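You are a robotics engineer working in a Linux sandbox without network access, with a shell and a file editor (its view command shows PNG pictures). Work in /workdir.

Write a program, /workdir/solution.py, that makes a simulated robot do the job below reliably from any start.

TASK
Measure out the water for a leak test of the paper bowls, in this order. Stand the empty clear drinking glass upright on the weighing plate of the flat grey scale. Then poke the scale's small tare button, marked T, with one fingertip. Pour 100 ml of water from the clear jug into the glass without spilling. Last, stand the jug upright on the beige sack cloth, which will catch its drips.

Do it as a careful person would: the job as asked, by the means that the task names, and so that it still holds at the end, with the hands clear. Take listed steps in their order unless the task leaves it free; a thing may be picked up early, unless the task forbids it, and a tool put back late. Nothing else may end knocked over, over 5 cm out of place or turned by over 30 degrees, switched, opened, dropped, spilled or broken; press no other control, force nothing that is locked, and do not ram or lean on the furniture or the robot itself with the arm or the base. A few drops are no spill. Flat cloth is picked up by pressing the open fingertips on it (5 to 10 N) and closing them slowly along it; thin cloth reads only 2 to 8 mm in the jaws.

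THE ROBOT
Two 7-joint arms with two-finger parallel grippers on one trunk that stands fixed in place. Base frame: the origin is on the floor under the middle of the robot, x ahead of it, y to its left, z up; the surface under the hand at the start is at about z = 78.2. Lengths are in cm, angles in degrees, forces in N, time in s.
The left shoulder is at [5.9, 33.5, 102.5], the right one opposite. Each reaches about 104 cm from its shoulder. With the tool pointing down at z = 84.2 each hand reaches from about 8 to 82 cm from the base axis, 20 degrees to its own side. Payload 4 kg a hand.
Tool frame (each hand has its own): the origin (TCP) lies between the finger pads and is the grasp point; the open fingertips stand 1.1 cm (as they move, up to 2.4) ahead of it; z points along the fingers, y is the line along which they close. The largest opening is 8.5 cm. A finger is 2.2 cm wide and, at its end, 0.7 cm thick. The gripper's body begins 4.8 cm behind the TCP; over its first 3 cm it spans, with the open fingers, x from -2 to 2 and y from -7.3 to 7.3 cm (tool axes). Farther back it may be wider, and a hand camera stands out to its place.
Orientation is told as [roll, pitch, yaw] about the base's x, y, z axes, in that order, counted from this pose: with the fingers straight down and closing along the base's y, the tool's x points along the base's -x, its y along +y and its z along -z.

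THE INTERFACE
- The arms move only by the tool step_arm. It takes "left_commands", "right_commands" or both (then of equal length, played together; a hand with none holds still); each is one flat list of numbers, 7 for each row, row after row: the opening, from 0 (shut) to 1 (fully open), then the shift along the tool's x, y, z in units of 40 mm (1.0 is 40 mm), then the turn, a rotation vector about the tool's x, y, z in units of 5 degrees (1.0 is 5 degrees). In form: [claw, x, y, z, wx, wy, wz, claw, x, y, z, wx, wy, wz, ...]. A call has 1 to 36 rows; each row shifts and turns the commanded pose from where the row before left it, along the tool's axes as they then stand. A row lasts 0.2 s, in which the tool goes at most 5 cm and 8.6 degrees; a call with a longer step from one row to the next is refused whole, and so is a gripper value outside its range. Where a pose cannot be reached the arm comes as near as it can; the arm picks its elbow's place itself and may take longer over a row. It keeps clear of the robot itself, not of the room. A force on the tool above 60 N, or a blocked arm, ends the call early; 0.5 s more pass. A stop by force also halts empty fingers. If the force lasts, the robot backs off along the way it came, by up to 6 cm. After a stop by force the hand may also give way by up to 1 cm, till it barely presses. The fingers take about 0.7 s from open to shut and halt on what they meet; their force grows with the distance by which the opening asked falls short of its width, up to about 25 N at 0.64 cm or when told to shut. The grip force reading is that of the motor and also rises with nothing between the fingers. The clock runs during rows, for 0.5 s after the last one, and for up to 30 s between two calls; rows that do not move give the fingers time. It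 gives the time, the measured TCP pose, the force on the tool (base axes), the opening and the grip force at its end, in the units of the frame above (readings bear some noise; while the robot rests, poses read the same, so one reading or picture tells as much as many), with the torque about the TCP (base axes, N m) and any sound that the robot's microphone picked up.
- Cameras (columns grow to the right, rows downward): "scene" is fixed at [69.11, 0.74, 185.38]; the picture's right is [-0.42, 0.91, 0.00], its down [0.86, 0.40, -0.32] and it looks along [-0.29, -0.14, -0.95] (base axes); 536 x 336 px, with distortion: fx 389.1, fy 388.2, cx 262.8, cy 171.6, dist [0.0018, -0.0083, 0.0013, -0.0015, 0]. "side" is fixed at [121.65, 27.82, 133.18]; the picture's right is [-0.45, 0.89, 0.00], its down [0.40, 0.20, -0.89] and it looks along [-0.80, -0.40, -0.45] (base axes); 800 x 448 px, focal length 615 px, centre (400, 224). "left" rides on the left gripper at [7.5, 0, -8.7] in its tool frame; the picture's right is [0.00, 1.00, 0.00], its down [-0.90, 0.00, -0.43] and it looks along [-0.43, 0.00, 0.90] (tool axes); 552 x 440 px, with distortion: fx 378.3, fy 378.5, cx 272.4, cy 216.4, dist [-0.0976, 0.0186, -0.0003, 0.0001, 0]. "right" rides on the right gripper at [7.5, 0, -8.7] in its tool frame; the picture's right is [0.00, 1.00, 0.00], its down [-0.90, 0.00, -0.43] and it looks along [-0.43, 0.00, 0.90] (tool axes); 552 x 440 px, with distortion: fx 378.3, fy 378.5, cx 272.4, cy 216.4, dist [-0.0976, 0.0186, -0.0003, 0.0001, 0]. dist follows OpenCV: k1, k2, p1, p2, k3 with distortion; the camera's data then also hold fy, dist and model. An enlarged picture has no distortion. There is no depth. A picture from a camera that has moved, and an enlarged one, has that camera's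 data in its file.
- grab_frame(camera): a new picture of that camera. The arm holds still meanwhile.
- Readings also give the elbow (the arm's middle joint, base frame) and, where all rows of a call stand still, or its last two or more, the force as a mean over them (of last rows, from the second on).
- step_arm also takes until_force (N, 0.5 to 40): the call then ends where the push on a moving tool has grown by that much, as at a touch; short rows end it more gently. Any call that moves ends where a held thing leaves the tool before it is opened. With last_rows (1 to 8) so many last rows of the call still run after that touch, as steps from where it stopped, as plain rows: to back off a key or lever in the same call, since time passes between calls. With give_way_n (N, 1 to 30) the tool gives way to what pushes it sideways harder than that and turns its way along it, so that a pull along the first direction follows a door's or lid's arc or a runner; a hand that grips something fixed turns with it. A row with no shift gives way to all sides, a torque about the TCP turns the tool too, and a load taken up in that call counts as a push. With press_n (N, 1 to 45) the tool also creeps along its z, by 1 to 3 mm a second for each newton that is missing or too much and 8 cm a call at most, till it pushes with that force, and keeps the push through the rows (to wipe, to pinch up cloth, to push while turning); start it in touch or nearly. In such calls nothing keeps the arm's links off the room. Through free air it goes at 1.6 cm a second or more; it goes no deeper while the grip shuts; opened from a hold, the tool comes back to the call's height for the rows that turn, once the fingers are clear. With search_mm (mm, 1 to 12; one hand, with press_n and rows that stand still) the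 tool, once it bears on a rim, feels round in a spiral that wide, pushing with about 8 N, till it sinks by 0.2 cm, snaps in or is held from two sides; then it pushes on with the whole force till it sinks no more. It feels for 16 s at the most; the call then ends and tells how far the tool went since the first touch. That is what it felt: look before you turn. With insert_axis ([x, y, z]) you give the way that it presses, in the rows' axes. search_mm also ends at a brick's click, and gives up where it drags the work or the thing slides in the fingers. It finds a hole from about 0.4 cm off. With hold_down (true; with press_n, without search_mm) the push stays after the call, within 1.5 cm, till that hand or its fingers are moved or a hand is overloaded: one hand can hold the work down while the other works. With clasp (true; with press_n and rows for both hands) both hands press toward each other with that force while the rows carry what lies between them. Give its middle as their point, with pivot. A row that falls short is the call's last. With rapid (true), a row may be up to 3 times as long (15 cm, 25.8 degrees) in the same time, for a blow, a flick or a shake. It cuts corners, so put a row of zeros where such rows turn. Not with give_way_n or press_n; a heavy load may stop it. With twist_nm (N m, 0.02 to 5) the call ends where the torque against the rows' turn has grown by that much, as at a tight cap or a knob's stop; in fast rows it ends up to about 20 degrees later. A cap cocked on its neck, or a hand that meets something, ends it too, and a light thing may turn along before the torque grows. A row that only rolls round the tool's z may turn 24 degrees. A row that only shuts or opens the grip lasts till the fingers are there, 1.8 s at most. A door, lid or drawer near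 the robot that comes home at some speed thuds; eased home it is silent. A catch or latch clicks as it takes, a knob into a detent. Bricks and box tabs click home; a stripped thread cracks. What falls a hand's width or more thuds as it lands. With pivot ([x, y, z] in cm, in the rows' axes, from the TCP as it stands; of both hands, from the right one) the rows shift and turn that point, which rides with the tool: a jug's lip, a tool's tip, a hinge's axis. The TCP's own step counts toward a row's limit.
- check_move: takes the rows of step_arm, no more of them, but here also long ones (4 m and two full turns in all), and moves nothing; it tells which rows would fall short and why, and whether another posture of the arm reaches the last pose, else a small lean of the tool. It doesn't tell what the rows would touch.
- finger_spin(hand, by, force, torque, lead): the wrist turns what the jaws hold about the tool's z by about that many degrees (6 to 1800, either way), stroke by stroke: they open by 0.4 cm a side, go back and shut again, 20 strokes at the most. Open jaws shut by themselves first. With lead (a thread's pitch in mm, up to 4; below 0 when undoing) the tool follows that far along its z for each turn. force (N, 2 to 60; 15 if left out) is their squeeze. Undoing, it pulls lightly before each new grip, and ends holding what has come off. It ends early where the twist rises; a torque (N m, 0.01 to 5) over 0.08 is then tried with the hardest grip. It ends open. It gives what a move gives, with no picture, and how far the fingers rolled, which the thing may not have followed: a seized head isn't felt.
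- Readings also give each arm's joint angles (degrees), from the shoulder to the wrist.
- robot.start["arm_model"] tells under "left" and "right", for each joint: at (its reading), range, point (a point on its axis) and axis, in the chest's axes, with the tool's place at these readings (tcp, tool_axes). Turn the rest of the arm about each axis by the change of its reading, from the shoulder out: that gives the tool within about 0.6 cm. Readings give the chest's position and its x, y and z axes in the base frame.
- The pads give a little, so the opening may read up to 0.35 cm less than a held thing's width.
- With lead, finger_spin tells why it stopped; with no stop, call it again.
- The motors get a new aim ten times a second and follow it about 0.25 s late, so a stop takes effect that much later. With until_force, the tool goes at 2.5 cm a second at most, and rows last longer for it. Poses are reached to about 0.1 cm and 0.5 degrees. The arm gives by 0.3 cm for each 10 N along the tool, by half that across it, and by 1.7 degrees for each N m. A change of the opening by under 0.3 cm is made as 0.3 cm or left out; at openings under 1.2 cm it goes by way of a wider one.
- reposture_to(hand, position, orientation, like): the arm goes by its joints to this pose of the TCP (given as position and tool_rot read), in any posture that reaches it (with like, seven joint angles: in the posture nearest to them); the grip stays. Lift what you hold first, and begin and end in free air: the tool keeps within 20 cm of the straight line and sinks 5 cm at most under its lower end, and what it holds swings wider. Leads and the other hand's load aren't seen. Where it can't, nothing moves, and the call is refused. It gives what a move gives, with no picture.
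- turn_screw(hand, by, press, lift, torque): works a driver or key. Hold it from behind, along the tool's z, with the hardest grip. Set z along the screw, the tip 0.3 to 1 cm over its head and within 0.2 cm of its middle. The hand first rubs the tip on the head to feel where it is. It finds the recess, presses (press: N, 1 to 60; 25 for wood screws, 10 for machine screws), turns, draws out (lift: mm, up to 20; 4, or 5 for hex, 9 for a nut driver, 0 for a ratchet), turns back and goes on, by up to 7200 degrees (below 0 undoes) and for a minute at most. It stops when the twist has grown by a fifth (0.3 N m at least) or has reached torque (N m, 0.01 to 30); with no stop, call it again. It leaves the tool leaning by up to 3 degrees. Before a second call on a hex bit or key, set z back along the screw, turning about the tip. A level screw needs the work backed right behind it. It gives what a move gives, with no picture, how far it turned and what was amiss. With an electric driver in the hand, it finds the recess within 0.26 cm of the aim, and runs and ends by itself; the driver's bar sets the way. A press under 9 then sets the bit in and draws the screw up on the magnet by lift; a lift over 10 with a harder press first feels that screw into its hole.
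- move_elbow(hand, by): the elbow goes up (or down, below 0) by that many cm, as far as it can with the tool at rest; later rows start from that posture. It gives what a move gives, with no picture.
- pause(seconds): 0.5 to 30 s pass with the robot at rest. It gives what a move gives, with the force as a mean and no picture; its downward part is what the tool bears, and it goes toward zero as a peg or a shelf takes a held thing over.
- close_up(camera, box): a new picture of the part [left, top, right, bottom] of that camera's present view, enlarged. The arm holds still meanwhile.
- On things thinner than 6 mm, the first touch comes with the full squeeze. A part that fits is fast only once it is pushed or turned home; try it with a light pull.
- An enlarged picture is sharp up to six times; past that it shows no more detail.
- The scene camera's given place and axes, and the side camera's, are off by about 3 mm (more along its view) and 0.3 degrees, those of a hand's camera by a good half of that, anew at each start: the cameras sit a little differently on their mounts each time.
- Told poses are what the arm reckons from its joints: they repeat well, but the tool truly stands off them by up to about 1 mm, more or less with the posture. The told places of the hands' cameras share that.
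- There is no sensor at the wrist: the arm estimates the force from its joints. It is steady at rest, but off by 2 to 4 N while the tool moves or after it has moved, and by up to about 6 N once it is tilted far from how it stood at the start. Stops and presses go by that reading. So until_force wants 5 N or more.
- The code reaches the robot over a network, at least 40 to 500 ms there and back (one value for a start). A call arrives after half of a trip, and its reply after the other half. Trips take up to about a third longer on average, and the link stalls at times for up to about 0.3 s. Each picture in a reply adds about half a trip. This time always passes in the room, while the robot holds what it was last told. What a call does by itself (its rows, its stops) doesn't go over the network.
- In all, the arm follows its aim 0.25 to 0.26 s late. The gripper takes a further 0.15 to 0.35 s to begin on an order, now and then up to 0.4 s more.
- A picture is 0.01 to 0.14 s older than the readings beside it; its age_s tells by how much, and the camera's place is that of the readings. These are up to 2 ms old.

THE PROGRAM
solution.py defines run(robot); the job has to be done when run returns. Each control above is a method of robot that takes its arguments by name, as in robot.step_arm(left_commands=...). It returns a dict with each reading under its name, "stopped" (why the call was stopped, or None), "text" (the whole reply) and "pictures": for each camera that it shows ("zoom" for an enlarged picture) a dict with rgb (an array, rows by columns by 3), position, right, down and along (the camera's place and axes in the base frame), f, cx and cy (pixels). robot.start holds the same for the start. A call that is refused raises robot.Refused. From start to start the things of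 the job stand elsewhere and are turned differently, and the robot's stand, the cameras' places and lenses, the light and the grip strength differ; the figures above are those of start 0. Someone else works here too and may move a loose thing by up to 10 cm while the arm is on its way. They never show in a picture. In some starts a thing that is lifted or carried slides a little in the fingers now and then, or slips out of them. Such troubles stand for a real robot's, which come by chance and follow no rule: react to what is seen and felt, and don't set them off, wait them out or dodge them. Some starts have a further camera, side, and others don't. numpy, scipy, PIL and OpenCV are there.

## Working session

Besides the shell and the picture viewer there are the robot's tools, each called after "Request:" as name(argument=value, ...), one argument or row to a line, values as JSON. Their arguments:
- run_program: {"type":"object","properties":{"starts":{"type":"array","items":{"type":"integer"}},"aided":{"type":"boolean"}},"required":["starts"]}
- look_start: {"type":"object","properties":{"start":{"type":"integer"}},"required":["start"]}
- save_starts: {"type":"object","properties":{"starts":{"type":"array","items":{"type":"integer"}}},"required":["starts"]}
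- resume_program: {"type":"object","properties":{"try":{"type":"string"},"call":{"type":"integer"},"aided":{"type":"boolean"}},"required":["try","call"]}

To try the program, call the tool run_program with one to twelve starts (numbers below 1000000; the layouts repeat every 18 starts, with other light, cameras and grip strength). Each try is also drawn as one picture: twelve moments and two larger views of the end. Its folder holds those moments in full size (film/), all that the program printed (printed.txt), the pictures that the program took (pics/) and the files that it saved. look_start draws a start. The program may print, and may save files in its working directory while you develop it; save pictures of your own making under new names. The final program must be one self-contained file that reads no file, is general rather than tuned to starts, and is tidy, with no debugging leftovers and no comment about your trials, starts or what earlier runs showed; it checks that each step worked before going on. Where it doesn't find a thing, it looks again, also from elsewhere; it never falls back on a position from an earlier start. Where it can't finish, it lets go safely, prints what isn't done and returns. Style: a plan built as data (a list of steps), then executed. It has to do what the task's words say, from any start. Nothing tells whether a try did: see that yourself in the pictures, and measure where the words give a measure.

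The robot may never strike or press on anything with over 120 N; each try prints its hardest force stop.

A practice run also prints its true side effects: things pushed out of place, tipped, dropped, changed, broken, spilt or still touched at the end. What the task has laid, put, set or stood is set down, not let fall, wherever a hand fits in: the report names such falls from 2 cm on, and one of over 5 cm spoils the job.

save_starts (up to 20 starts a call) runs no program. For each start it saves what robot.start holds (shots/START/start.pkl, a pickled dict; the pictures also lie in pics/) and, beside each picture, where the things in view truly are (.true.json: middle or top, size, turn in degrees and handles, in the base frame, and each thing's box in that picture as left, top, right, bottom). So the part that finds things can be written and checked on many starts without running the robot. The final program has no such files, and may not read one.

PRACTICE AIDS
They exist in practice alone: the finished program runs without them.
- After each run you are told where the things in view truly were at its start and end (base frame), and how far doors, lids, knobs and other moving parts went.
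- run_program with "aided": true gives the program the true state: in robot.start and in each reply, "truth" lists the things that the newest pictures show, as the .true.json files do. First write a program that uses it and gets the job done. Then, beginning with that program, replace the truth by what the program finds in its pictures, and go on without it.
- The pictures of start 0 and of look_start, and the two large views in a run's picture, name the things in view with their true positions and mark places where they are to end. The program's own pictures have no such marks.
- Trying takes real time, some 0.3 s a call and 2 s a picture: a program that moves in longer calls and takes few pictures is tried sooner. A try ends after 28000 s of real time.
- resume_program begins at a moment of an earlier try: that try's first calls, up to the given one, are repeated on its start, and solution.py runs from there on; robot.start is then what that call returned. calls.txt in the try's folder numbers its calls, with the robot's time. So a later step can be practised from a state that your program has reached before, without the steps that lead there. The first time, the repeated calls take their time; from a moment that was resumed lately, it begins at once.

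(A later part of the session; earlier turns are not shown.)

```bash
cd /workdir && cat src/10_head.py src/20_arm.py src/30_view.py
```

```text
"""Measure 100 ml of water: glass on the scale, tare, pour from the jug, jug on the cloth.

Lengths are in cm, angles in degrees, forces in N. A pose is a pair (position, rotation matrix).
"""
import itertools
import math
from collections import namedtuple

import cv2
import numpy as np
from scipy.optimize import least_squares
from scipy.spatial.transform import Rotation

X, Y, UP = np.eye(3)
TABLE = 78.2

# The hand, in its tool frame.
FINGERS_DOWN = np.diag([-1.0, 1.0, -1.0])
CAMERA_AT = np.array([7.5, 0.0, -8.7])
CAMERA_AXES = np.column_stack([[0, 1, 0], [-0.9025, 0, -0.4305], [-0.4305, 0, 0.9025]])
OPEN_FINGERTIP = np.array([0.0, 4.55, 1.1])

# The glass.
GLASS_HEIGHT = 9.2
GLASS_RIM = 3.82
GLASS_GRIP_DEPTH = 2.4

# The scale: origin in the middle of its top, x from the display to the weighing plate.
SCALE_TOP = TABLE + 1.8
SCALE_HALF = np.array([11.0, 8.5])
PLATE_AT = np.array([1.8, 0.0, 0.0])
BUTTON_AT = np.array([-8.6, -5.5, 0.3])
DISPLAY_CORNERS = np.array([[x, y, 0.0] for x in (-11.0, -6.0) for y in (-7.5, 5.0)])

# The jug: origin in the middle of its foot, x toward the handle.
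JUG_HEIGHT = 21.0
JUG_RADIUS = 6.0
JUG_LIP = np.array([-6.5, 0.0, 21.0])
JUG_BAR = np.array([10.1, 0.0, 13.5])
JUG_BOX = np.array([[x, y, z] for x in (-8.0, 8.0) for y in (-7.0, 7.0) for z in (-1.0, 23.0)])

TARGET_GRAMS = 100


class Trouble(Exception):
    """A step did not work; it may be tried again."""


# ---------------------------------------------------------------- geometry

def unit(v):
    v = np.asarray(v, float)
    return v / np.linalg.norm(v)


def turn(axis, degrees):
    return cv2.Rodrigues(unit(axis) * math.radians(degrees))[0]


def turn_vector(rotation):
    return Rotation.from_matrix(rotation).as_rotvec()


def angle_between(a, b):
    return math.degrees(np.linalg.norm(turn_vector(a.T @ b)))


def heading(degrees):
    return np.array([math.cos(math.radians(degrees)), math.sin(math.radians(degrees)), 0.0])


def bearing(v):
    return math.degrees(math.atan2(v[1], v[0]))


def wrap(degrees):
    return (degrees + 180.0) % 360.0 - 180.0


def at_height(point, z):
    return np.array([point[0], point[1], z], float)


def level_distance(a, b):
    return math.hypot(a[0] - b[0], a[1] - b[1])


def compose(outer, inner):
    return outer[0] + outer[1] @ inner[0], outer[1] @ inner[1]


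def invert(pose):
    return -pose[1].T @ pose[0], pose[1].T


def place(pose, points):
    return np.asarray(points, float) @ pose[1].T + pose[0]


def shifted(pose, by):
    return pose[0] + by, pose[1]


def between(start, end, step, angle):
    """Poses from just after start to end, at most step cm and angle degrees apart."""
    spin = turn_vector(start[1].T @ end[1])
    count = max(1, math.ceil(np.linalg.norm(end[0] - start[0]) / step),
                math.ceil(math.degrees(np.linalg.norm(spin)) / angle))
    return [(start[0] + (end[0] - start[0]) * k / count, start[1] @ cv2.Rodrigues(spin * k / count)[0])
            for k in range(1, count + 1)]


def subdivide(start, poses, step, angle):
    fine = []
    for pose in poses:
        fine += between(start, pose, step, angle)
        start = pose
    return fine


def tool_axes(z, x):
    z = unit(z)
    x = unit(x - z * (x @ z))
    return np.column_stack([x, np.cross(z, x), z])


def view_pose(eye, target, down):
    """The tool pose that has the hand's camera at eye, looking at target."""
    along = unit(target - eye)
    down = unit(down - along * (down @ along))
    axes = Rotation.from_matrix(np.column_stack([np.cross(down, along), down, along]) @ CAMERA_AXES.T).as_matrix()
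    return eye - axes @ CAMERA_AT, axes


# ---------------------------------------------------------------- the arms

class Chain:
    """One arm's kinematics, used to choose postures that keep clear of the joints' limits."""

    ROOM_WEIGHT = np.array([0.5, 1.0, 0.5, 1.5, 0.5, 1.5, 0.5])

    def __init__(self, start, hand):
        model = start["arm_model"][hand]
        chest = np.array(start["chest axes"], float).T
        origin = np.array(start["chest position"], float)
        self.rest = np.radians(model["at"])
        self.low, self.high = np.radians(model["range"]).T
        self.points = np.array(model["point"]) @ chest.T + origin
        self.axes = np.array([unit(chest @ axis) for axis in model["axis"]])
        self.tool = (chest @ model["tcp"] + origin,
                     Rotation.from_matrix(chest @ np.array(model["tool_axes"]).T).as_matrix())
        self.cross = np.array([np.cross(np.eye(3), axis) for axis in self.axes])
        self.cross_squared = self.cross @ self.cross
        self.shoulder = self.points[1]

    def forward(self, joints):
        """The tool's pose, and a point on each joint's axis with that axis."""
        change = (joints - self.rest)[:, None, None]
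        turns = np.eye(3) + np.sin(change) * self.cross + (1 - np.cos(change)) * self.cross_squared
        shift, spin = np.zeros(3), np.eye(3)
        points, axes = np.empty((7, 3)), np.empty((7, 3))
        for k in range(7):
            points[k], axes[k] = spin @ self.points[k] + shift, spin @ self.axes[k]
            spin = spin @ turns[k]
            shift = points[k] - spin @ self.points[k]
        return compose((shift, spin), self.tool), points, axes

    def solve(self, pose, joints, settling=0):
        """Joints near the given ones that reach the pose, or None. Settling rounds raise the elbow."""
        for k in range(settling + 15):
            (position, spin), points, axes = self.forward(joints)
            miss = np.r_[(pose[0] - position) / 30, cv2.Rodrigues(pose[1] @ spin.T)[0].ravel()]
            size = np.linalg.norm(miss)
            if size < 4e-3 and k > max(0, settling):
                return joints
            jacobian = np.vstack([np.cross(axes, position - points).T / 30, axes.T])
            inverse = jacobian.T @ np.linalg.inv(jacobian @ jacobian.T + 1e-3 * np.eye(6))
            wish = np.zeros(7)
            if k <= settling:
                wish = 0.2 * (np.clip(0.5 - (joints - self.low), 0, 1) - np.clip(0.5 - (self.high - joints), 0, 1))
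            if k < settling:
                wish[:3] += np.cross(axes[:3], points[3] - points[:3])[:, 2] / 140
            step = inverse @ (miss * min(1.0, 0.5 / max(size, 1e-9)) - jacobian @ wish) + wish
            joints = np.clip(joints + step, self.low, self.high)
        return None

    def room(self, joints, kilos=0.0):
        """How far a posture is from the joints' limits, a low elbow and an overloaded shoulder, in weighted degrees."""
        free = np.degrees(np.minimum(joints - self.low, self.high - joints)) * self.ROOM_WEIGHT
        (tcp, _), points, axes = self.forward(joints)
        elbow, wrist = points[3], points[5]
        weights = 2.5 * (elbow - self.shoulder) + 2.8 * (wrist - self.shoulder) + (0.9 + kilos) * (tcp - self.shoulder)
        moment = abs(weights @ np.cross(UP, axes[1]))
        return min(free.min(), math.degrees(joints[3]) - 15, 2 * (elbow[2] - self.shoulder[2] - 5), (450 - moment) / 2)

    def postures(self, pose):
        """The distinct elbow-up postures that reach the pose."""
        wrist = pose[0] - 31 * pose[1][:, 2] - self.shoulder
        if not 22 < np.linalg.norm(wrist) < 74:
            return []
        swing = math.atan2(wrist[1], wrist[0]) * self.axes[0][2]
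        found = []
        for roll in (-2.0, 0.0, 2.0):
            seeds = [np.array([swing, 0.3, 0.0, 1.7, roll, bend, twist])
                     for bend in (-1.1, 1.1) for twist in (-2.6, -1.3, 0.0, 1.3, 2.6)]
            seeds.sort(key=lambda seed: angle_between(self.forward(seed)[0][1], pose[1]))
            for seed in seeds[:2]:
                joints = self.solve(pose, seed, settling=25)
                if joints is not None and all(np.abs(joints - other)[4:].max() > 1 for other in found):
                    found.append(joints)
        return found

    def trace(self, joints, poses, kilos=0.0):
        """The least room met on the way through the poses; very low if one is out of reach."""
        least = self.room(joints, kilos)
        for pose in subdivide(self.forward(joints)[0], poses, 4.0, 10.0):
            joints = self.solve(pose, joints)
            if joints is None:
                return -100.0
            least = min(least, self.room(joints, kilos))
        return least


class Arm:
    """Moves of one hand, each checked against the readings."""

    def __init__(self, link, hand):
        self.link, self.hand = link, hand
        self.chain = Chain(link.robot.start, hand)
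        self.opening = 1.0

    def reading(self, name):
        return self.link.readings[f"{self.hand}_{name}"]

    @property
    def pose(self):
        spin = Rotation.from_euler("xyz", self.reading("tool_rot"), degrees=True).as_matrix()
        return np.array(self.reading("position"), float), spin @ FINGERS_DOWN

    @property
    def joints(self):
        return np.radians(self.reading("joint angles"))

    @property
    def width(self):
        return self.reading("width")

    def rows(self, poses, start):
        rows = []
        for pose in poses:
            shift, spin = compose(invert(start), pose)
            rows.append([self.opening, *(shift / 4), *(np.degrees(turn_vector(spin)) / 5)])
            start = pose
        return rows

    def send(self, call, rows, **options):
        return self.link.call(call, **{f"{self.hand}_commands": [float(v) for row in rows for v in row]}, **options)

    def follow(self, poses, step=3.5, angle=7.0, start=None, **options):
        """Go through the poses at step cm and angle degrees a row. Tells why it stopped early, if it did."""
        start = start or self.pose
        rows = self.rows(subdivide(start, poses, step, angle), start)
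        for first in range(0, len(rows), 36):
            stopped = self.send("step_arm", rows[first:first + 36], **options)["stopped"]
            if stopped:
                return stopped
        return None

    def miss(self, pose):
        """How far the tool is from a pose; four degrees count as one cm."""
        return max(np.linalg.norm(self.pose[0] - pose[0]), angle_between(self.pose[1], pose[1]) / 4)

    def go(self, poses, step=3.5, angle=7.0, within=0.4, **options):
        """Like follow, but the last pose has to be reached."""
        stopped = self.follow(poses, step, angle, **options)
        for _ in range(2):
            if not stopped and within < self.miss(poses[-1]) < 3.0:
                stopped = self.follow(poses[-1:], step, angle, **options)
        if stopped or self.miss(poses[-1]) > max(2 * within, 0.5):
            raise Trouble(f"the {self.hand} hand did not get there: {stopped or 'out of reach'}")

    def can_follow(self, poses):
        """Whether the robot itself finds all of these poses in reach from where it is."""
        try:
            reply = self.send("check_move", self.rows(poses, self.pose))
        except self.link.robot.Refused:
            return False
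        return "every row is in reach" in reply["text"]

    def rise(self, height):
        if self.pose[0][2] < height - 0.5:
            self.follow([(at_height(self.pose[0], height), self.pose[1])])

    def swing(self, pose, joints):
        """Go through free air to a pose, in the given posture. Tells whether it got there."""
        if np.abs(joints - self.joints)[3:].max() < 0.6 and self.chain.trace(self.joints, [pose]) > 10:
            self.follow([pose])
        else:
            angles = Rotation.from_matrix(pose[1] @ FINGERS_DOWN).as_euler("xyz", degrees=True)
            try:
                self.link.call("reposture_to", hand=self.hand, position=pose[0].tolist(),
                               orientation=angles.tolist(), like=np.degrees(joints).tolist())
            except self.link.robot.Refused:
                if self.can_follow([pose]):
                    self.follow([pose])
        return self.miss(pose) < 1.5

    def ranked(self, ways, enough):
        """The ways (lists of poses) that the arm can take, best first, each as (index, starting posture).

        Room beyond enough counts for little, and earlier ways and nearer postures are preferred.
        """
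        found = []
        for index, way in enumerate(ways):
            for joints in self.chain.postures(way[0]):
                room = self.chain.trace(joints, way[1:])
                if room > 2:
                    travel = np.abs(joints - self.joints).max() + (5 if joints[5] < 0 else 0)
                    found.append((min(room, enough) + 0.05 * room - 0.5 * index - travel, index, joints))
        return [item[1:] for item in sorted(found, key=lambda item: -item[0])]

    def begin(self, ways, enough=20.0):
        """Swing to the start of the best of these ways and tell its index."""
        for index, joints in self.ranked(ways, enough)[:6]:
            way = ways[index]
            if self.swing(way[0], joints) and (len(way) == 1 or self.can_follow(way[1:])):
                return index
        raise Trouble(f"the {self.hand} arm finds no way")

    def grip(self, opening):
        self.opening = opening
        self.send("step_arm", [[opening, 0, 0, 0, 0, 0, 0]] * 3)
        return self.width


class Link:
    """The robot's controls, with the newest readings kept."""

    def __init__(self, robot):
        self.robot = robot
        self.readings = robot.start

    def call(self, name, **arguments):
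        reply = getattr(self.robot, name)(**arguments)
        if "left_position" in reply:
            self.readings = reply
        return reply

    def picture(self, camera):
        return View(self.call("grab_frame", camera=camera)["pictures"][camera], camera)

    def close_up(self, view, points):
        """An enlarged picture of the part of a view that shows the points; None if they lie outside it."""
        pixels = view.project(points)
        low = np.maximum(pixels.min(axis=0), 0).astype(int)
        high = np.minimum(pixels.max(axis=0) + 1, view.size).astype(int)
        if (high - low).min() < 12:
            return None
        reply = self.call("close_up", camera=view.camera, box=[*low.tolist(), *high.tolist()])
        return View(reply["pictures"]["zoom"], view.camera)


# ---------------------------------------------------------------- pictures

class View:
    """A picture with its camera's geometry."""

    def __init__(self, picture, camera):
        self.camera = camera
        self.rgb = np.ascontiguousarray(picture["rgb"])
        self.size = np.array(self.rgb.shape[1::-1])
        self.eye = np.array(picture["position"], float)
        self.axes = np.array([picture["right"], picture["down"], picture["along"]], float)
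        self.focal = np.array([picture["f"], picture.get("fy", picture["f"])], float)
        self.centre = np.array([picture["cx"], picture["cy"]], float)
        self.distortion = np.array(picture.get("dist", np.zeros(5)), float)

    def project(self, points):
        local = (np.asarray(points, float) - self.eye) @ self.axes.T
        depth = np.maximum(local[..., 2], 1e-3)
        x, y = np.clip(local[..., 0] / depth, -3, 3), np.clip(local[..., 1] / depth, -3, 3)
        k1, k2, p1, p2, k3 = self.distortion
        r2 = np.minimum(x * x + y * y, 2.0)
        radial = 1 + r2 * (k1 + r2 * (k2 + r2 * k3))
        bent = np.stack([x * radial + 2 * p1 * x * y + p2 * (r2 + 2 * x * x),
                         y * radial + p1 * (r2 + 2 * y * y) + 2 * p2 * x * y], axis=-1)
        return bent * self.focal + self.centre

    def shows(self, points, margin=2):
        """Which of the points lie in the picture."""
        pixels = self.project(points)
        ahead = (np.asarray(points, float) - self.eye) @ self.axes[2] > 1
        return ahead & (pixels >= margin).all(axis=-1) & (pixels < self.size - margin).all(axis=-1)

    def sample(self, image, points):
        """The values of an image of this view at a two-dimensional array of points."""
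        pixels = self.project(points).astype(np.float32)
        return cv2.remap(image, pixels, None, cv2.INTER_LINEAR, borderMode=cv2.BORDER_REPLICATE)


def grid(pose, xs, ys):
    """Points in the plane of a pose: x changes from row to row, y from column to column."""
    x, y = np.meshgrid(xs, ys, indexing="ij")
    return place(pose, np.stack([x, y, np.zeros_like(x)], axis=-1))
```

```bash
cd /workdir && cat src/50_plans.py src/60_job.py
```

```text
# ---------------------------------------------------------------- ways for the glass and the jug

CARRY_HEIGHT = 2.0
JUG_KILOS = 1.6

# The jug is too heavy to pinch by its handle. It is held like on a fork: both fingers go sideways
# through the handle's loop and spread, one under its arch and one into its lower corner.
# These are tool poses in the jug's frame.
FORK_AXES = turn(UP, 8) @ tool_axes(Y, X)
FORK_HOLD = (np.array([6.6, 1.1, 12.6]), FORK_AXES)
FORK_WAY = [(np.array(point), FORK_AXES) for point in
            ([8.7, -11.0, 35.0], [8.1, -7.0, 14.5], [7.1, 0.0, 14.5], [6.6, 1.6, 13.1])]

# To turn the jug round, the fingers spread inside its mouth.
MOUTH_HOLDS = [(np.array([0.0, 0.0, 19.6]), tool_axes(-UP, side * X)) for side in (1, -1)]


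def beside_scale(scale, point, gap):
    """Where the straight way from a point to the weighing plate comes within gap of the scale."""
    plate = at_height(place(scale, PLATE_AT), point[2])
    for share in np.linspace(0, 1, 100):
        now = point + (plate - point) * share
        if scale_distance(scale, now) < gap:
            break
    return now


def scale_distance(scale, point):
    return np.linalg.norm(np.maximum(np.abs(place(invert(scale), point)[:2]) - SCALE_HALF, 0))


def jug_axes(yaw, tilt=0.0):
    """The jug's axes with its handle toward yaw, tipped over its spout by tilt."""
    return turn(UP, yaw) @ turn(Y, -tilt)


def pouring_pose(mouth, yaw, tilt):
    """The jug's pose at a tilt: the more it tips, the nearer its lip comes to the glass's mouth."""
    back = np.interp(tilt, [0, 25, 45, 56, 70, 85], [12.0, 8.0, 3.5, 1.4, 1.2, 1.4])
    over = np.interp(tilt, [0, 25, 45, 56, 70, 85], [13.5, 11.5, 7.0, 4.0, 2.6, 2.2])
    axes = jug_axes(yaw, tilt)
    return mouth + heading(yaw) * back + UP * over - axes @ JUG_LIP, axes


# ---------------------------------------------------------------- the job

FREE_HEIGHT = 113.0
SCALE_VIEWS = [(39, 5, 126), (44, -2, 134), (34, 14, 134)]
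GLASS_VIEWS = [(39, 29, 128), (46, 20, 134), (34, 40, 134), (50, 40, 134), (32, 12, 134)]
JUG_VIEWS = [(40, -28, 139), (47, -20, 144), (36, -38, 144), (48, -40, 144), (32, -18, 144)]
CLOTH_VIEWS = [(68, -22, 140), (64, -32, 144), (62, -12, 144)]


class Job:
    """The steps of the job and what is known about the things so far."""

    def __init__(self, robot):
        self.link = Link(robot)
        self.left, self.right = Arm(self.link, "left"), Arm(self.link, "right")
        self.scale = None
        self.glass = None
        self.jug = None
        self.hold = None
        self.spot = None

    # ------------------------------------------------------------ looking

    def aim(self, arm, eye, target):
        """Bring a hand's camera to eye, looking at target."""
        eye, target = np.asarray(eye, float), np.asarray(target, float)
        arm.rise(FREE_HEIGHT)
        arm.begin([[view_pose(eye, target, turn(target - eye, roll) @ -X)] for roll in (0, 45, -45, 90, -90, 180)])

    def search(self, arm, eyes, find, name):
        """Look down from one place after the other until find sees the thing."""
        for eye in eyes:
            self.aim(arm, eye, at_height(eye, TABLE))
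            found = find(self.link.picture(arm.hand))
            if found is not None:
                return found
        raise Trouble(f"the {name} is not to be seen")

    def look_for_scale(self):
        self.scale = self.search(self.left, SCALE_VIEWS, find_scale, "scale")

    def look_for_glass(self):
        self.glass = self.search(self.left, GLASS_VIEWS, lambda view: find_glass(view, self.scale), "glass")

    def look_for_jug(self):
        self.jug = self.search(self.right, JUG_VIEWS, find_jug, "jug")

    @property
    def plate(self):
        return place(self.scale, PLATE_AT)

    # ------------------------------------------------------------ the glass

    def make_room(self):
        self.aim(self.right, JUG_VIEWS[0], at_height(JUG_VIEWS[0], TABLE))

    def stand_glass(self):
        arm = self.left
        self.look_for_scale()
        self.look_for_glass()
        axes = [turn(UP, yaw) @ FINGERS_DOWN for yaw in (180, 150, 210, 120, 90)]
        spin = axes[arm.begin([[(self.glass + UP * 30, a), (self.glass + UP * 7, a), (self.plate + UP * 7, a)] for a in axes])]
        for _ in range(4):
            arm.go([(self.glass + UP * 17, spin)])
            seen = find_glass(self.link.picture("left"), self.scale)
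            if seen is None:
                raise Trouble("the glass is gone")
            moved, self.glass = level_distance(seen, self.glass), seen
            if moved < 1.5:
                break
        grip = self.glass + UP * (GLASS_HEIGHT - GLASS_GRIP_DEPTH)
        beside = grip + spin[:, 0] * 3.0
        arm.go([(beside + UP * 5.5, spin)], within=0.15)
        arm.go([(beside, spin), (grip, spin)], until_force=8)
        if not 7.4 < arm.grip(0.0) < 8.3:
            raise Trouble("the glass is not in the fingers")
        rest = self.plate + UP * (GLASS_HEIGHT - GLASS_GRIP_DEPTH)
        edge = beside_scale(self.scale, grip, GLASS_RIM + 1.5)
        arm.go([(grip + UP * 1.5, spin), (edge + UP * 1.5, spin)], step=0.7)
        self.link.picture("left")
        arm.go([(at_height(edge, rest[2] + 1.2), spin), (rest + UP * 1.2, spin)], step=0.7)
        self.link.picture("left")
        arm.follow([(rest - UP * 0.6, spin)], step=0.2, until_force=6)
        arm.grip(1.0)
        arm.go([(at_height(arm.pose[0], rest[2] + 9), spin)], step=1.5)
        self.link.picture("left")
        self.look_over_scale()
        if level_distance(self.glass, self.plate) > 2.5:
            raise Trouble("the glass is not on the plate")

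    def leave_glass(self):
        arm = self.left
        self.link.picture("left")
        if arm.width > 7:
            arm.follow([shifted(arm.pose, -UP * 4)], step=0.2, until_force=6)
            arm.grip(1.0)
        arm.follow([shifted(arm.pose, UP * 8)], step=1.0)
        arm.grip(1.0)

    def look_over_scale(self):
        eye = self.plate + np.array([-5.0, 0.0, 38.0])
        self.aim(self.left, eye, at_height(eye, TABLE))
        view = self.link.picture("left")
        self.scale, self.glass = find_scale(view), find_glass(view, self.scale)
        return view

    def tare(self):
        arm = self.left
        button = place(self.scale, BUTTON_AT)
        axes = [self.scale[1] @ turn(UP, yaw) @ turn(X, 12) @ FINGERS_DOWN for yaw in (15, 30, 0)]
        tip = OPEN_FINGERTIP * [1, -1, 1]
        spin = axes[arm.begin([[(button + UP * h - a @ tip, a) for h in (30, 0)] for a in axes])]
        arm.go([(button + UP * 12 - spin @ tip, spin)])
        self.scale = find_scale(self.link.picture("left"))
        button = place(self.scale, BUTTON_AT)
        arm.go([(button + UP * 0.8 - spin @ tip, spin)], within=0.15)
        self.link.picture("left")
        arm.follow([(button - UP * 0.8 - spin @ tip, spin)], step=0.15, until_force=8)
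        self.link.picture("left")
        arm.go([(button + UP * 12 - spin @ tip, spin)])
        view = self.look_over_scale()
        self.weigh(view)

    def weigh(self, view):
        zoom = self.link.close_up(view, place(self.scale, DISPLAY_CORNERS))
        return read_display(zoom, self.scale)

    # ------------------------------------------------------------ the jug

    @property
    def mouth(self):
        return self.glass + UP * GLASS_HEIGHT

    @property
    def held_jug(self):
        return compose(self.right.pose, invert(self.hold))

    def tool_way(self, jug_poses):
        return [compose(pose, self.hold) for pose in jug_poses]

    def watch(self, target):
        self.aim(self.left, self.plate + np.array([-10.0, 28.0, 44.0]), target)

    def take_jug(self):
        arm = self.right
        for _ in range(4):
            self.look_for_jug()
            self.watch(self.jug[0] + UP * 14)
            plans = sum(jug_plans(self.jug, self.mouth), [])
            plan = plans[arm.begin([whole_way(self.jug, plan) for plan in plans], enough=10)]
            way = way_to_handle(self.jug, plan.grip, plan.stations)
            arm.grip(0.5)
            self.link.picture("right")
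            arm.go(way[1:2])
            self.link.picture("right")
            seen = self.see_jug(self.jug)
            if level_distance(seen[0], self.jug[0]) > 1.0:
                arm.go(way[:1])
                continue
            arm.go(way[2:3])
            arm.go(way[3:], until_force=8)
            if not 1.0 < arm.grip(0.0) < 2.8:
                raise Trouble("the handle is not in the fingers")
            self.hold = plan.grip
            arm.go(self.tool_way([shifted(self.jug, UP * 2.5)]), step=0.5, within=0.6)
            self.measure_hold()
            arm.go(self.tool_way(plan.carry), step=1.5, angle=4, within=0.6)
            self.measure_hold()
            if plan.pour:
                return
            self.set_jug_down(TABLE)
        raise Trouble("no grip on the jug")

    def see_jug(self, guess):
        view = self.link.picture("left")
        zoom = self.link.close_up(view, place(guess, JUG_BOX))
        return fit_jug(zoom, guess)

    def measure_hold(self):
        self.hold = compose(invert(self.see_jug(self.held_jug)), self.right.pose)

    def set_jug_down(self, level):
        arm = self.right
        jug = self.held_jug
        axes = jug_axes(bearing(jug[1][:, 0]))
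        arm.go(self.tool_way([(at_height(jug[0], level + 1.2), axes)]), step=1.0, angle=2, within=0.6)
        self.see_jug(self.held_jug)
        arm.follow(self.tool_way([(at_height(jug[0], level - 0.6), axes)]), step=0.15, until_force=12)
        self.see_jug(self.held_jug)
        jug = self.held_jug
        arm.grip(0.5)
        grip, self.hold = self.hold, None
        way = max((way_to_handle(jug, grip, stations)[::-1] for stations in (FROM_ABOVE, FROM_BESIDE)),
                  key=lambda way: min(15, arm.chain.trace(arm.joints, way)))
        arm.go(way[1:3], step=1.2)
        arm.go(way[3:])
        self.jug = self.see_jug(jug)
        arm.grip(1.0)

    def pour(self):
        arm = self.right
        self.watch(self.plate + np.array([-1.0, -2.0, 12.0]))
        last = 0
        for tilt in (0, 25, 45, 56):
            arm.go(self.tool_way([pouring_pose(self.mouth, t) for t in np.linspace(last, tilt, 5)]), step=1.0, angle=2.5, within=0.6)
            self.measure_hold()
            last = tilt
        self.fill()
        arm.go(self.tool_way([pouring_pose(self.mouth, t) for t in np.linspace(55, 0, 12)]), step=1.0, angle=2.5, within=0.6)
        self.measure_hold()

    def look_at_cloth(self):
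        self.spot = self.search(self.right, CLOTH_VIEWS, find_cloth_spot, "cloth")

    def stand_jug(self):
        arm = self.right
        self.watch(self.spot + UP * 14)
        jug = self.held_jug
        ends = [(at_height(self.spot, TABLE + CARRY_HEIGHT), jug_axes(yaw)) for yaw in (-30, -45, -60, -75, -90, -105, -120)]
        end = max(ends, key=lambda end: min(25, arm.chain.trace(arm.joints, self.tool_way([end, shifted(end, -UP * 4)]) + way_to_handle(shifted(end, -UP * 4), self.hold, FROM_BESIDE)[::-1])))
        arm.go(self.tool_way([end]), step=1.5, angle=3, within=0.6)
        self.measure_hold()
        self.set_jug_down(self.spot[2])

    def clear_hands(self):
        for arm in (self.left, self.right):
            arm.rise(FREE_HEIGHT)


Step = namedtuple("Step", "goal action recover tries")

PLAN = [
    Step("make room", Job.make_room, None, 2),
    Step("stand the glass on the weighing plate", Job.stand_glass, Job.leave_glass, 5),
    Step("poke the tare button", Job.tare, None, 1),
    Step("look at the cloth", Job.look_at_cloth, None, 1),
    Step("take the jug", Job.take_jug, None, 1),
    Step("pour 100 ml into the glass", Job.pour, None, 1),
    Step("stand the jug on the cloth", Job.stand_jug, None, 1),
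    Step("clear the hands", Job.clear_hands, None, 1),
]


def carry_out(job, step):
    for _ in range(step.tries):
        try:
            step.action(job)
            return True
        except Trouble as trouble:
            print(f"Trouble ({step.goal}): {trouble}")
            if step.recover:
                step.recover(job)
    return False


def run(robot):
    job = Job(robot)
    for index, step in enumerate(PLAN):
        if not carry_out(job, step):
            print("Not done: " + "; ".join(left.goal for left in PLAN[index:]))
            return
```

```bash
cd /workdir && for f in dev/hooks.py dev/truth_eyes.py dev/e4.py dev/e6.py dev/e7.py dev/data.py dev/lib.py dev/summ.py dev/m.py dev/mont.py dev/vis.py dev/plan_test.py; do echo "#### $f"; cat $f; done
```

```text
#### dev/hooks.py


# ================= dev hooks
import json, time, traceback
LOG = open('log.txt', 'w')
def log(*a):
    print(*a, file=LOG); LOG.flush()
def fmt(v, n=1): return '[' + ' '.join(f'{x:.{n}f}' for x in np.ravel(v)) + ']'
DEV = {'truth': {}, 'pics': [], 'n': 0}
def _things(d):
    t = d.get('truth')
    return [] if t is None else (t['things'] if isinstance(t, dict) else t)
def _caller():
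    names = [f.name for f in traceback.extract_stack()[:-2] if f.name not in ('call', '_call', 'send', '<module>', 'run', 'picture', 'close_up', '<lambda>', 'follow')]
    return '>'.join(names[-3:])
_link_call = Link.call
def _call(self, name, **kw):
    if not DEV['truth']:
        for t in _things(self.robot.start): DEV['truth'][t['name']] = t
    try:
        d = _link_call(self, name, **kw)
    except Exception as e:
        log('   REFUSED', name, str(e)[:200]); raise
    DEV['n'] += 1
    fresh = {t['name']: t for t in _things(d)}
    for n in ('tumbler', 'water jug', 'kitchen scale', 'sack cloth'):
        if n in fresh and n in DEV['truth']:
            m = np.linalg.norm(np.subtract(fresh[n]['centre'], DEV['truth'][n]['centre']))
            held = (n == 'tumbler' and 7 < self.readings['left_width'] < 8.3) or (n == 'water jug' and self.readings['right_width'] < 3)
            if m > 0.5 and not held: log('   !! MOVED', n, DEV['truth'][n]['centre'], '->', fresh[n]['centre'], fresh[n].get('yaw'), fresh[n].get('tilt'))
    DEV['truth'].update(fresh)
    who = _caller()
    if name in ('grab_frame', 'close_up'):
        DEV['pics'].append({'n': DEV['n'], 'name': name, 'who': who, 'clock': self.readings['clock'], 'truth': {k: v for k, v in DEV['truth'].items() if 'paper' not in k}, 'fresh': list(fresh),
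                            'left': [x.tolist() for x in Arm.pose.fget(_A(self, 'left'))], 'right': [x.tolist() for x in Arm.pose.fget(_A(self, 'right'))]})
        json.dump(DEV['pics'], open('pics.json', 'w'))
        log(DEV['n'], name, kw.get('camera'), who)
    elif name == 'check_move':
        log(DEV['n'], name, d['text'][:160].replace('\n', ' '))
    else:
        h = kw.get('hand') or ('left' if 'left_commands' in kw else 'right')
        r = self.readings
        log(DEV['n'], name, who, h[0], 't%.1f' % r['clock'], fmt(r[h + '_position']), fmt(r[h + '_tool_rot'], 0), 'F', fmt(r[h + '_ft_force']), 'w', r[h + '_width'], 'g', r[h + '_finger_force'], 'q', fmt(r[h + '_joint angles'], 0), d.get('stopped') or '', 'SOUND ' + str(d['sound']) if d.get('sound') else '')
    return d
class _A:
    def __init__(s, link, hand): s.link, s.hand = link, hand
    reading = Arm.reading
Link.call = _call

def true_scale():
    T = DEV['truth']; pan = np.array(T['kitchen scale pan']['top']); R = turn(UP, T['kitchen scale pan']['yaw'] + 90)
    return pan - R @ PLATE_AT, R
def true_glass():
    t = DEV['truth']['tumbler']; return at_height(t['centre'], t['foot_top_z'][0])
def true_jug(J=None):
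    J = J or DEV['truth']['water jug']
    c = np.array(J['centre']); v = np.array(J['handles'][0]) - c
    def f(w):
        R = Rotation.from_euler('xyz', w, degrees=True).as_matrix()
        ext = abs(R[2]) @ [17.5, 11.9, 21.0]
        return np.r_[(R @ [8.03, 0, 2.9] - v) / 0.04, wrap(w[2] - J['yaw']) / (0.3 if J['tilt'] < 55 else 30), (math.degrees(math.acos(min(1, R[2, 2]))) - J['tilt']) / 0.3, (ext - (J['foot_top_z'][1] - J['foot_top_z'][0])) / 0.05]
    y0 = J['yaw']
    best = min((least_squares(f, [a, -J['tilt'] * sg, y0]) for a in (-5, 5) for sg in (1, -1)), key=lambda r: r.cost)
    R = Rotation.from_euler('xyz', best.x, degrees=True).as_matrix()
    return c - R @ [2.2, 0, 10.5], R
def show_jug(p): 
    return fmt(p[0]) + ' ypr ' + fmt(Rotation.from_matrix(p[1]).as_euler('ZYX', degrees=True))
#### dev/truth_eyes.py
def find_scale(view): return true_scale()
def find_glass(view, scale): return true_glass()
def find_jug(view):
    p = true_jug(); log('   jug', show_jug(p)); return at_height(p[0], TABLE), jug_axes(bearing(p[1][:, 0]))
def fit_jug(view, guess):
    p = true_jug(); d = compose(invert(guess), p)
    log('   jug', show_jug(p), 'off', fmt(d[0]), fmt(np.degrees(turn_vector(d[1]))), 'lip', fmt(place(p, JUG_LIP))); return p
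def read_display(view, scale): return None
def find_cloth_spot(view):
    return at_height(np.array(DEV['truth']['sack cloth']['centre']) + [-7, 0, 0], TABLE + 0.3)
#### dev/e4.py
def _fill(self):
    arm = self.right
    view = self.link.picture('left')
    last = arm.pose
    for tilt in list(np.arange(58, 66, 2.0)) + list(np.arange(66, 78.1, 0.5)):
        goal = compose(pouring_pose(self.mouth, tilt), self.hold)
        arm.follow([goal], step=0.5, angle=0.5, start=last); last = goal
        log('TILT', tilt)
        self.link.close_up(view, place(self.scale, DISPLAY_CORNERS))
        if tilt % 2 == 0: self.see_jug(self.held_jug)
    arm.go(self.tool_way([pouring_pose(self.mouth, 65)]), step=1.0, angle=2.5, within=0.6)
Job.fill = _fill
#### dev/e6.py
def run(robot):
    job = Job(robot); arm = job.right
    job.link.picture('right')
    for kind in ('inner', 'inner2', 'rim'):
        jug = true_jug(); jug = (at_height(jug[0], TABLE), jug_axes(bearing(jug[1][:, 0])))
        R = tool_axes(-UP, Y)
        if kind == 'wide': grip = (np.array([7.7, 0.0, 16.8]), R); o0, o1 = 1.0, 0.0
        if kind == 'wide15': grip = (np.array([7.7, 0.0, 16.4]), turn(Y, 10) @ R); o0, o1 = 1.0, 0.0
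        if kind == 'inner': grip = (np.array([0.0, 0.0, 19.6]), tool_axes(-UP, X)); o0, o1 = 0.2, 1.0
        if kind == 'inner2': grip = (np.array([0.0, 0.0, 18.0]), tool_axes(-UP, X)); o0, o1 = 0.2, 1.0
        if kind == 'rim': grip = (np.array([0.0, -4.7, 17.3]), tool_axes(-UP, X)); o0, o1 = 0.45, 0.0
        way = [compose(jug, shifted(grip, UP * o)) for o in (16, 8, 0)]
        arm.grip(o0)
        arm.begin([way])
        arm.go(way[1:2], within=0.15); job.link.picture('right')
        print(kind, arm.follow(way[2:], until_force=8), fmt(place(invert(true_jug()), arm.pose[0])), show_jug(true_jug()))
        arm.grip(o1); job.link.picture('right')
        jug0 = true_jug(); hold = compose(invert(jug0), arm.pose)
        def rel(tag):
            p = true_jug(); d = compose(invert(compose(arm.pose, invert(hold))), p)
            print(' ', tag, 'z %.1f' % p[0][2], 'rot', fmt(np.degrees(turn_vector(d[1])), 0), 'tcp', fmt(place(invert(p), arm.pose[0])), 'w', arm.width, 'g', arm.reading('finger_force'), 'Fz', arm.reading('ft_force')[2])
        rel('shut')
        up = shifted(jug0, UP * 1.5)
        arm.follow([compose(up, hold)], step=0.3); rel('up'); job.see_jug(true_jug())
        for k in (1, 2, 0, 2):
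            s = arm.follow([compose((up[0] + [3.0 * k, -1.0 * k, 0], turn(UP, 30 * k) @ up[1]), hold)], step=1.0, angle=5); rel(k)
            if s: print(s); break
        arm.follow([shifted(arm.pose, -UP * 1.5)], step=0.3); rel('down')
        arm.grip(o0); rel('open')
        arm.follow([shifted(arm.pose, UP * 14)], step=1.5); print(show_jug(true_jug()))
#### dev/e7.py
def run(robot):
    job = Job(robot); arm = job.right
    job.link.picture('right')
    first = True
    for (dr, dl, dz, az, op) in ((0, 0, 0, 2, 1.0), (0, 0.8, 0, 2, 1.0), (0, -0.8, 0, 2, 1.0), (0.6, 0, 0, -6, 1.0), (-0.6, 0, 0, 12, 1.0), (0, 0, 0.6, 2, 0.85), (0, 0, 1.0, 2, 0.72)):
        jug = true_jug(); jug = (at_height(jug[0], TABLE), jug_axes(bearing(jug[1][:, 0])))
        R = turn(UP, az) @ tool_axes(Y, X)
        g = np.array([6.7 + dr, 0.6 + dl, 13.2 + dz]); e = np.array([7.1 + dr, 0.6 + dl, 14.5])
        way = [compose(jug, (p, R)) for p in (e - R[:, 2] * 8 + UP * 16, e - R[:, 2] * 7, e, g)]
        arm.grip(0.15)
        if first: arm.begin([way]); first = False
        arm.go(way[1:2], within=0.15)
        print((dr, dl, dz, az, op), (arm.follow(way[2:], until_force=8) or '')[:30], fmt(place(invert(true_jug()), arm.pose[0])))
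        arm.grip(op); job.link.picture('right')
        hold = (np.array([6.6, 0.9, 12.8]), turn(UP, 2) @ tool_axes(Y, X))
        def rel(tag):
            p = true_jug(); d = compose(invert(compose(arm.pose, invert(hold))), p)
            print(' ', tag, 'z %.1f' % p[0][2], 'rot', fmt(np.degrees(turn_vector(d[1])), 0), 'tcp', fmt(place(invert(p), arm.pose[0])), 'w', arm.width)
        rel('open')
        base = compose(arm.pose, invert(hold)); up = (np.array([46, -26, TABLE + 3]), jug_axes(-20))
        arm.follow([compose(shifted(base, UP * 3), hold), compose(up, hold)], step=1.0); rel('up')
        arm.follow([compose(shifted(up, np.array(o)), hold) for o in ([5, 0, 0], [0, 0, 0], [0, 5, 0], [0, 0, 0], [0, -4, 2], [0, 0, 0]) * 3], step=2.5); rel('shaken')
        mid = place(up, [0, 0, 10]); Rt = up[1] @ turn(Y, -58)
        arm.follow([compose((mid + UP * 3 - Rt @ [0, 0, 10], Rt), hold)], step=1.5, angle=2.5); rel('tilted')
        arm.follow([compose(up, hold)], step=1.5, angle=3); rel('back')
        p = true_jug(); h2 = compose(invert(p), arm.pose)
        arm.follow([compose((at_height(p[0], TABLE - 0.5), jug_axes(-20)), h2)], step=0.4)
        arm.grip(0.15)
        s = arm.follow([shifted(arm.pose, UP * 1.0), shifted(arm.pose, UP * 1.0 - arm.pose[1][:, 2] * 8)], step=1.2); print('   out', show_jug(true_jug()), s or '')
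#### dev/data.py
import sys, json, glob, os
sys.path.insert(0,'/workdir/dev')
import numpy as np, cv2
from mont import mont
def loadpic(path):
    d=json.load(open(path.replace('.png','.json')))
    d['rgb']=cv2.imread(path)[:,:,::-1].copy(); d['path']=path
    return d
def pics(run):
    run=run if run.startswith('/') else '/workdir/runs/'+run
    meta=json.load(open(run+'/pics.json')); out=[]
    files=sorted((f for f in glob.glob(run+'/pics/*.png') if not os.path.basename(f).startswith('000_')),key=lambda f:int(os.path.basename(f).split('_')[0]))
    if len(files)!=len(meta): print('count differs',run,len(files),len(meta))
    for m,f in zip(meta,files):
        m['path']=f; m['run']=os.path.basename(run); out.append(m)
    return out
#### dev/lib.py
import sys, glob
sys.path.insert(0,'/workdir/dev')
from data import *
for _f in sorted(glob.glob('/workdir/src/*.py')): exec(compile(open(_f).read(),_f,'exec'))
_h=open('/workdir/dev/hooks.py').read()
DEV={'truth':{}}
exec(_h[_h.index('def true_scale'):]); 
def fmt(v, n=1): return '[' + ' '.join(f'{x:.{n}f}' for x in np.ravel(v)) + ']'
def view_of(m):
    DEV['truth']=m['truth']; d=loadpic(m['path']); return View(d,'left')
def show(ims,cols,name='a'):
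    cv2.imwrite(f'/workdir/dev/{name}.png',mont([np.ascontiguousarray(i[:,:,::-1]) if i.ndim==3 else cv2.cvtColor(i,cv2.COLOR_GRAY2BGR) for i in ims],cols))
def label(im,t):
    im=np.ascontiguousarray(im); cv2.putText(im,str(t),(2,12),0,.42,(255,255,0),1); return im
#### dev/summ.py
import pickle,json,glob,sys
import numpy as np
def truth(s):
    T={}
    for f in sorted(glob.glob(f'/workdir/shots/{s}/pics/*.true.json')):
        for t in json.load(open(f))['things']:
            T.setdefault(t['name'],t)
    return T
if __name__=='__main__':
  for s in map(int,sys.argv[1:]):
    d=pickle.load(open(f'shots/{s}/start.pkl','rb'))
    T=truth(s)
    print('==',s,list(d['pictures']),d['left_position'],d['right_position'],d['chest position'],d['pictures']['scene']['position'],d['pictures']['scene']['along'],d['pictures']['scene']['f'],d['pictures']['scene']['rgb'].shape,d['pictures']['left']['rgb'].shape,d['pictures']['left']['f'])
    for n,t in T.items():
        if 'paper' in n: continue
        print('   ',{k:v for k,v in t.items() if k not in('box','moves','axis','now','shut_open','own_corners','tilt')})
#### dev/m.py
import sys,cv2
from mont import mont
cols=int(sys.argv[1]); sc=float(sys.argv[2])
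cv2.imwrite('/workdir/dev/a.png',mont([cv2.resize(cv2.imread(f),None,fx=sc,fy=sc,interpolation=cv2.INTER_AREA if sc<1 else cv2.INTER_CUBIC) for f in sys.argv[3:]],cols))
#### dev/mont.py
import pickle,sys,cv2,numpy as np
def mont(ims,cols,w=None):
    h=max(i.shape[0] for i in ims);w=max(i.shape[1] for i in ims)
    rows=(len(ims)+cols-1)//cols
    M=np.zeros((rows*h,cols*w,3),np.uint8)
    for k,i in enumerate(ims):
        M[k//cols*h:k//cols*h+i.shape[0],k%cols*w:k%cols*w+i.shape[1]]=i
    return M
if __name__=='__main__':
    cam=sys.argv[1];out=sys.argv[2];ims=[]
    for s in map(int,sys.argv[3:]):
        d=pickle.load(open(f'shots/{s}/start.pkl','rb'))
        if cam not in d['pictures']: continue
        im=d['pictures'][cam]['rgb'][:,:,::-1].copy()
        cv2.putText(im,str(s),(5,20),0,.7,(0,255,255),2);ims.append(im)
    cv2.imwrite(out,mont(ims,3))
#### dev/vis.py
import json,sys
sys.path.insert(0,'/workdir/dev')
from base import *
from mont import mont
def load(path):
    d=json.load(open(path.replace('.png','.json')))
    for k in ('position','right','down','along','dist'):
        if k in d: d[k]=np.array(d[k],float)
    d['rgb']=cv2.imread(path)[:,:,::-1].copy()
    return d
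def plane(pic,o,u,v,ur,vr,s=30,grid=True):
    us=np.arange(ur[0]*s,ur[1]*s)/s; vs=np.arange(vr[1]*s,vr[0]*s,-1)/s
    U,V=np.meshgrid(us,vs)
    P=np.asarray(o)+U[...,None]*np.asarray(u)+V[...,None]*np.asarray(v)
    m=project(pic,P).astype(np.float32)
    im=cv2.remap(pic['rgb'][:,:,::-1].copy(),m[...,0],m[...,1],cv2.INTER_CUBIC)
    if grid:
        for a in range(math.ceil(ur[0]),int(ur[1])+1):
            for b in range(math.ceil(vr[0]),int(vr[1])+1):
                cv2.circle(im,(int((a-ur[0])*s),int((vr[1]-b)*s)),1,(0,255,255),-1)
            if a%2==0: cv2.putText(im,str(a),(int((a-ur[0])*s)-6,12),0,.4,(0,255,255),1)
        for b in range(math.ceil(vr[0]),int(vr[1])+1):
            if b%2==0: cv2.putText(im,str(b),(0,int((vr[1]-b)*s)+4),0,.4,(0,255,255),1)
    return im
#### dev/plan_test.py
import sys,pickle,time
exec(''.join(open(f'/workdir/src/{n}.py').read() for n in ('10_head','20_arm','30_view','50_plans')))
d=pickle.load(open(f'/workdir/shots/0/start.pkl','rb')); ch=Chain(d,'right')
np.set_printoptions(precision=0,suppress=True,linewidth=200)
for q in ([-6,58,2,45,-45,60,-128],[-4,58,37,51,-75,88,-100],[6,47,-4,66,-43,52,-122]): print('room',ch.room(np.radians(q),1.5))
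print('fork     ',' '.join('%7d'%y for y in range(-90,46,15)))
for pos in ([30,-15],[30,-30],[30,-45],[38,-15],[38,-30],[38,-45],[46,-15],[46,-30],[46,-45],[54,-15],[54,-30],[54,-45]):
  row=[]
  for yaw in range(-90,46,15):
    jug=(at_height(pos,TABLE),jug_axes(yaw)); way=[compose(jug,p) for p in FORK_WAY]; way.append(shifted(way[-1],UP*3))
    row.append('%7s'%'/'.join('%d'%max([-9]+[ch.trace(j,way[1:],JUG_KILOS) for j in Q if j[5]*sg>0]) for Q in [ch.postures(way[0])] for sg in (1,-1)))
  print('%9s'%pos,' '.join(row))
print('pour     ',' '.join('%7d'%y for y in range(-60,16,10)))
for m in ([33,-5],[38.3,0],[38.3,10],[43,5],[48.3,0],[48.3,10],[53,15]):
  row=[]
  for yaw in range(-60,16,10):
    way=[compose(pouring_pose(at_height(m,89.2),yaw,t),FORK_HOLD) for t in range(0,90,10)]
    Q=[j for j in ch.postures(way[0]) if j[5]>0]
    row.append('%7d'%max([-9]+[ch.trace(j,way[1:],JUG_KILOS) for j in Q]))
    if yaw==-20 and Q: qq=Q
  print('%9s'%m,' '.join(row),[np.degrees(q) for q in qq])
print('cloth    ',' '.join('%7d'%y for y in range(-90,0,15)))
for m in ([62,-25],[68,-25],[72,-20],[76,-20],[80,-15],[84,-20]):
  row=[]
  for yaw in range(-90,0,15):
    jug=(at_height(m,TABLE),jug_axes(yaw)); way=[compose(shifted(jug,UP*4),FORK_HOLD),compose(jug,FORK_HOLD)]
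    Q=[j for j in ch.postures(way[0]) if j[5]>0]
    row.append('%7d'%max([-9]+[min(ch.trace(j,way[1:],JUG_KILOS),ch.trace(j,[compose(jug,p) for p in FORK_WAY[::-1]])) for j in Q]))
  print('%9s'%m,' '.join(row))
```

```bash
cd /workdir && ls runs shots shots/0 shots/0/pics && cat shots/0/pics/*scene.true.json | head -c 3000; echo; python3 dev/summ.py 2>/dev/null | head -40
```

```text
runs:
002_start0
003_start1
004_start1
005_start2
006_start2
007_start2
008_start3
009_start3
010_start14
011_start14
012_start6
013_start6
014_start16
014_start3
015_start6
016_start6
017_start6
018_start6
019_start6

shots:
0
1
10
11
12
13
14
15
16
17
2
3
4
5
6
7
8
9

shots/0:
pics
start.pkl

shots/0/pics:
000_left.json
000_left.png
000_left.true.json
000_right.json
000_right.png
000_right.true.json
000_scene.json
000_scene.png
000_scene.true.json
000_side.json
000_side.png
000_side.true.json
{"time_s": 0.0, "things": [{"name": "tumbler", "centre": [42.0, 24.6, 82.8], "size": [8.0, 7.8, 9.2], "yaw": 173.0, "tilt": 0, "foot_top_z": [78.2, 87.4], "box": [370, 225, 410, 260]}, {"name": "kitchen scale pan", "top": [43.3, 0.0, 80.0], "size": [14.6, 14.0], "yaw": -90.0}, {"name": "kitchen scale tare button", "centre": [32.9, -5.5, 80.1], "handles": [[32.9, -5.5, 80.3]], "moves": "slides", "axis": [0.0, 0.0, -1.0], "now": -0.0, "shut_open": [0.0, 0.2], "box": [293, 168, 299, 174]}, {"name": "water jug", "centre": [41.0, -31.9, 88.7], "size": [17.5, 11.9, 21.0], "yaw": 174.0, "tilt": 0, "foot_top_z": [78.2, 99.2], "handles": [[33.0, -31.1, 91.6]], "box": [162, 120, 216, 185]}, {"name": "sack cloth", "centre": [80.7, -25.9, 79.0], "corners": [[107.5, -9.9, 78.8], [69.3, 5.0, 78.3], [54.2, -39.8, 78.5], [91.3, -57.5, 79.4]], "top_z": 81.4, "own_corners": [[69.3, 5.0, 78.3], [54.2, -39.8, 78.5],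 [91.3, -57.5, 79.4], [107.5, -9.9, 78.8]], "lies_open": 0.94, "box": [23, 189, 276, 346]}, {"name": "kitchen scale", "centre": [41.5, 0.0, 79.1], "size": [17.0, 22.0, 1.8], "yaw": -90.0, "tilt": 0, "foot_top_z": [78.2, 80.0], "box": [259, 162, 343, 253]}, {"name": "paper offcut", "centre": [61.3, 21.8, 78.7], "size": [4.8, 4.7, 1.0], "yaw": -89.0, "tilt": 3, "foot_top_z": [78.0, 79.4], "box": [341, 297, 360, 317]}, {"name": "paper offcut", "centre": [60.2, 27.3, 78.5], "size": [5.2, 2.5, 0.7], "yaw": -90.0, "tilt": 2, "foot_top_z": [78.1, 78.9], "box": [362, 306, 379, 316]}, {"name": "paper offcut", "centre": [64.6, 19.4, 78.5], "size": [2.3, 8.5, 0.8], "yaw": -86.0, "tilt": 7, "foot_top_z": [77.9, 79.2], "box": [332, 300, 338, 335]}, {"name": "long paper trimming", "centre": [63.6, 26.0, 79.2], "corners": [[71.0, 21.0, 78.5], [57.9, 32.5, 78.9], [56.8, 31.6, 79.0], [70.5, 20.2, 78.6]], "top_z": 79.6, "own_corners": [[56.8, 31.6, 79.0], [60.0, 27.0, 79.6], [71.0, 21.0, 78.5], [57.9, 32.5, 78.9]], "lies_open": 1.0, "box": [330, 310, 393, 345]}, {"name": "paper offcut", "centre": [62.4, 28.0, 78.7], "size": [5.7, 4.6, 0.9], "yaw": -90.0, "tilt": 9, "foot_top_z": [77.8, 79.6], "box": [363, 312, 383, 336]}, {"name": "paper offcut", "centre": [62.0, 31.6, 80.9], "size": [6.1, 16.2, 1.9], "yaw": -99.0, "tilt": 66, "foot_top_z": [77.6, 84.3], "box": [379, 303, 400, 346]}, {"name": "paper offcut", "centre": [65.1, 23.7, 78.7], "size": [7.0, 7.3, 0.6], "yaw": -90.0, "tilt": 6, "foot_top_z": [77.9, 79.5], "box": [337, 316, 362, 337]}, {"name": "paper offcut", "centre": [63.4, 27.4, 78.9], "size": [6.5, 9.3, 0.8], "yaw": -89.0, "tilt": 9, "foot_top_z": [77.7, 80.2], "box": [348, 307, 375, 341]}, {"name": "paper offcut", "centre": [61.6, 32.9, 78.4], "size": [7.5, 4.9, 0.7], "yaw":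 -90.0, "tilt": 6, "foot_top_z": [77.6, 79.2], "box": [375, 324, 400, 344]}, {"name": "paper offcut", "centre": [70.4, 26.3, 80.6], "size": [10.0, 8.7, 1.9], "yaw": -90.0, "tilt": 19, "foot_top_z": [77.7, 83.5], "box": [335, 342, 376, 346]}]}
```

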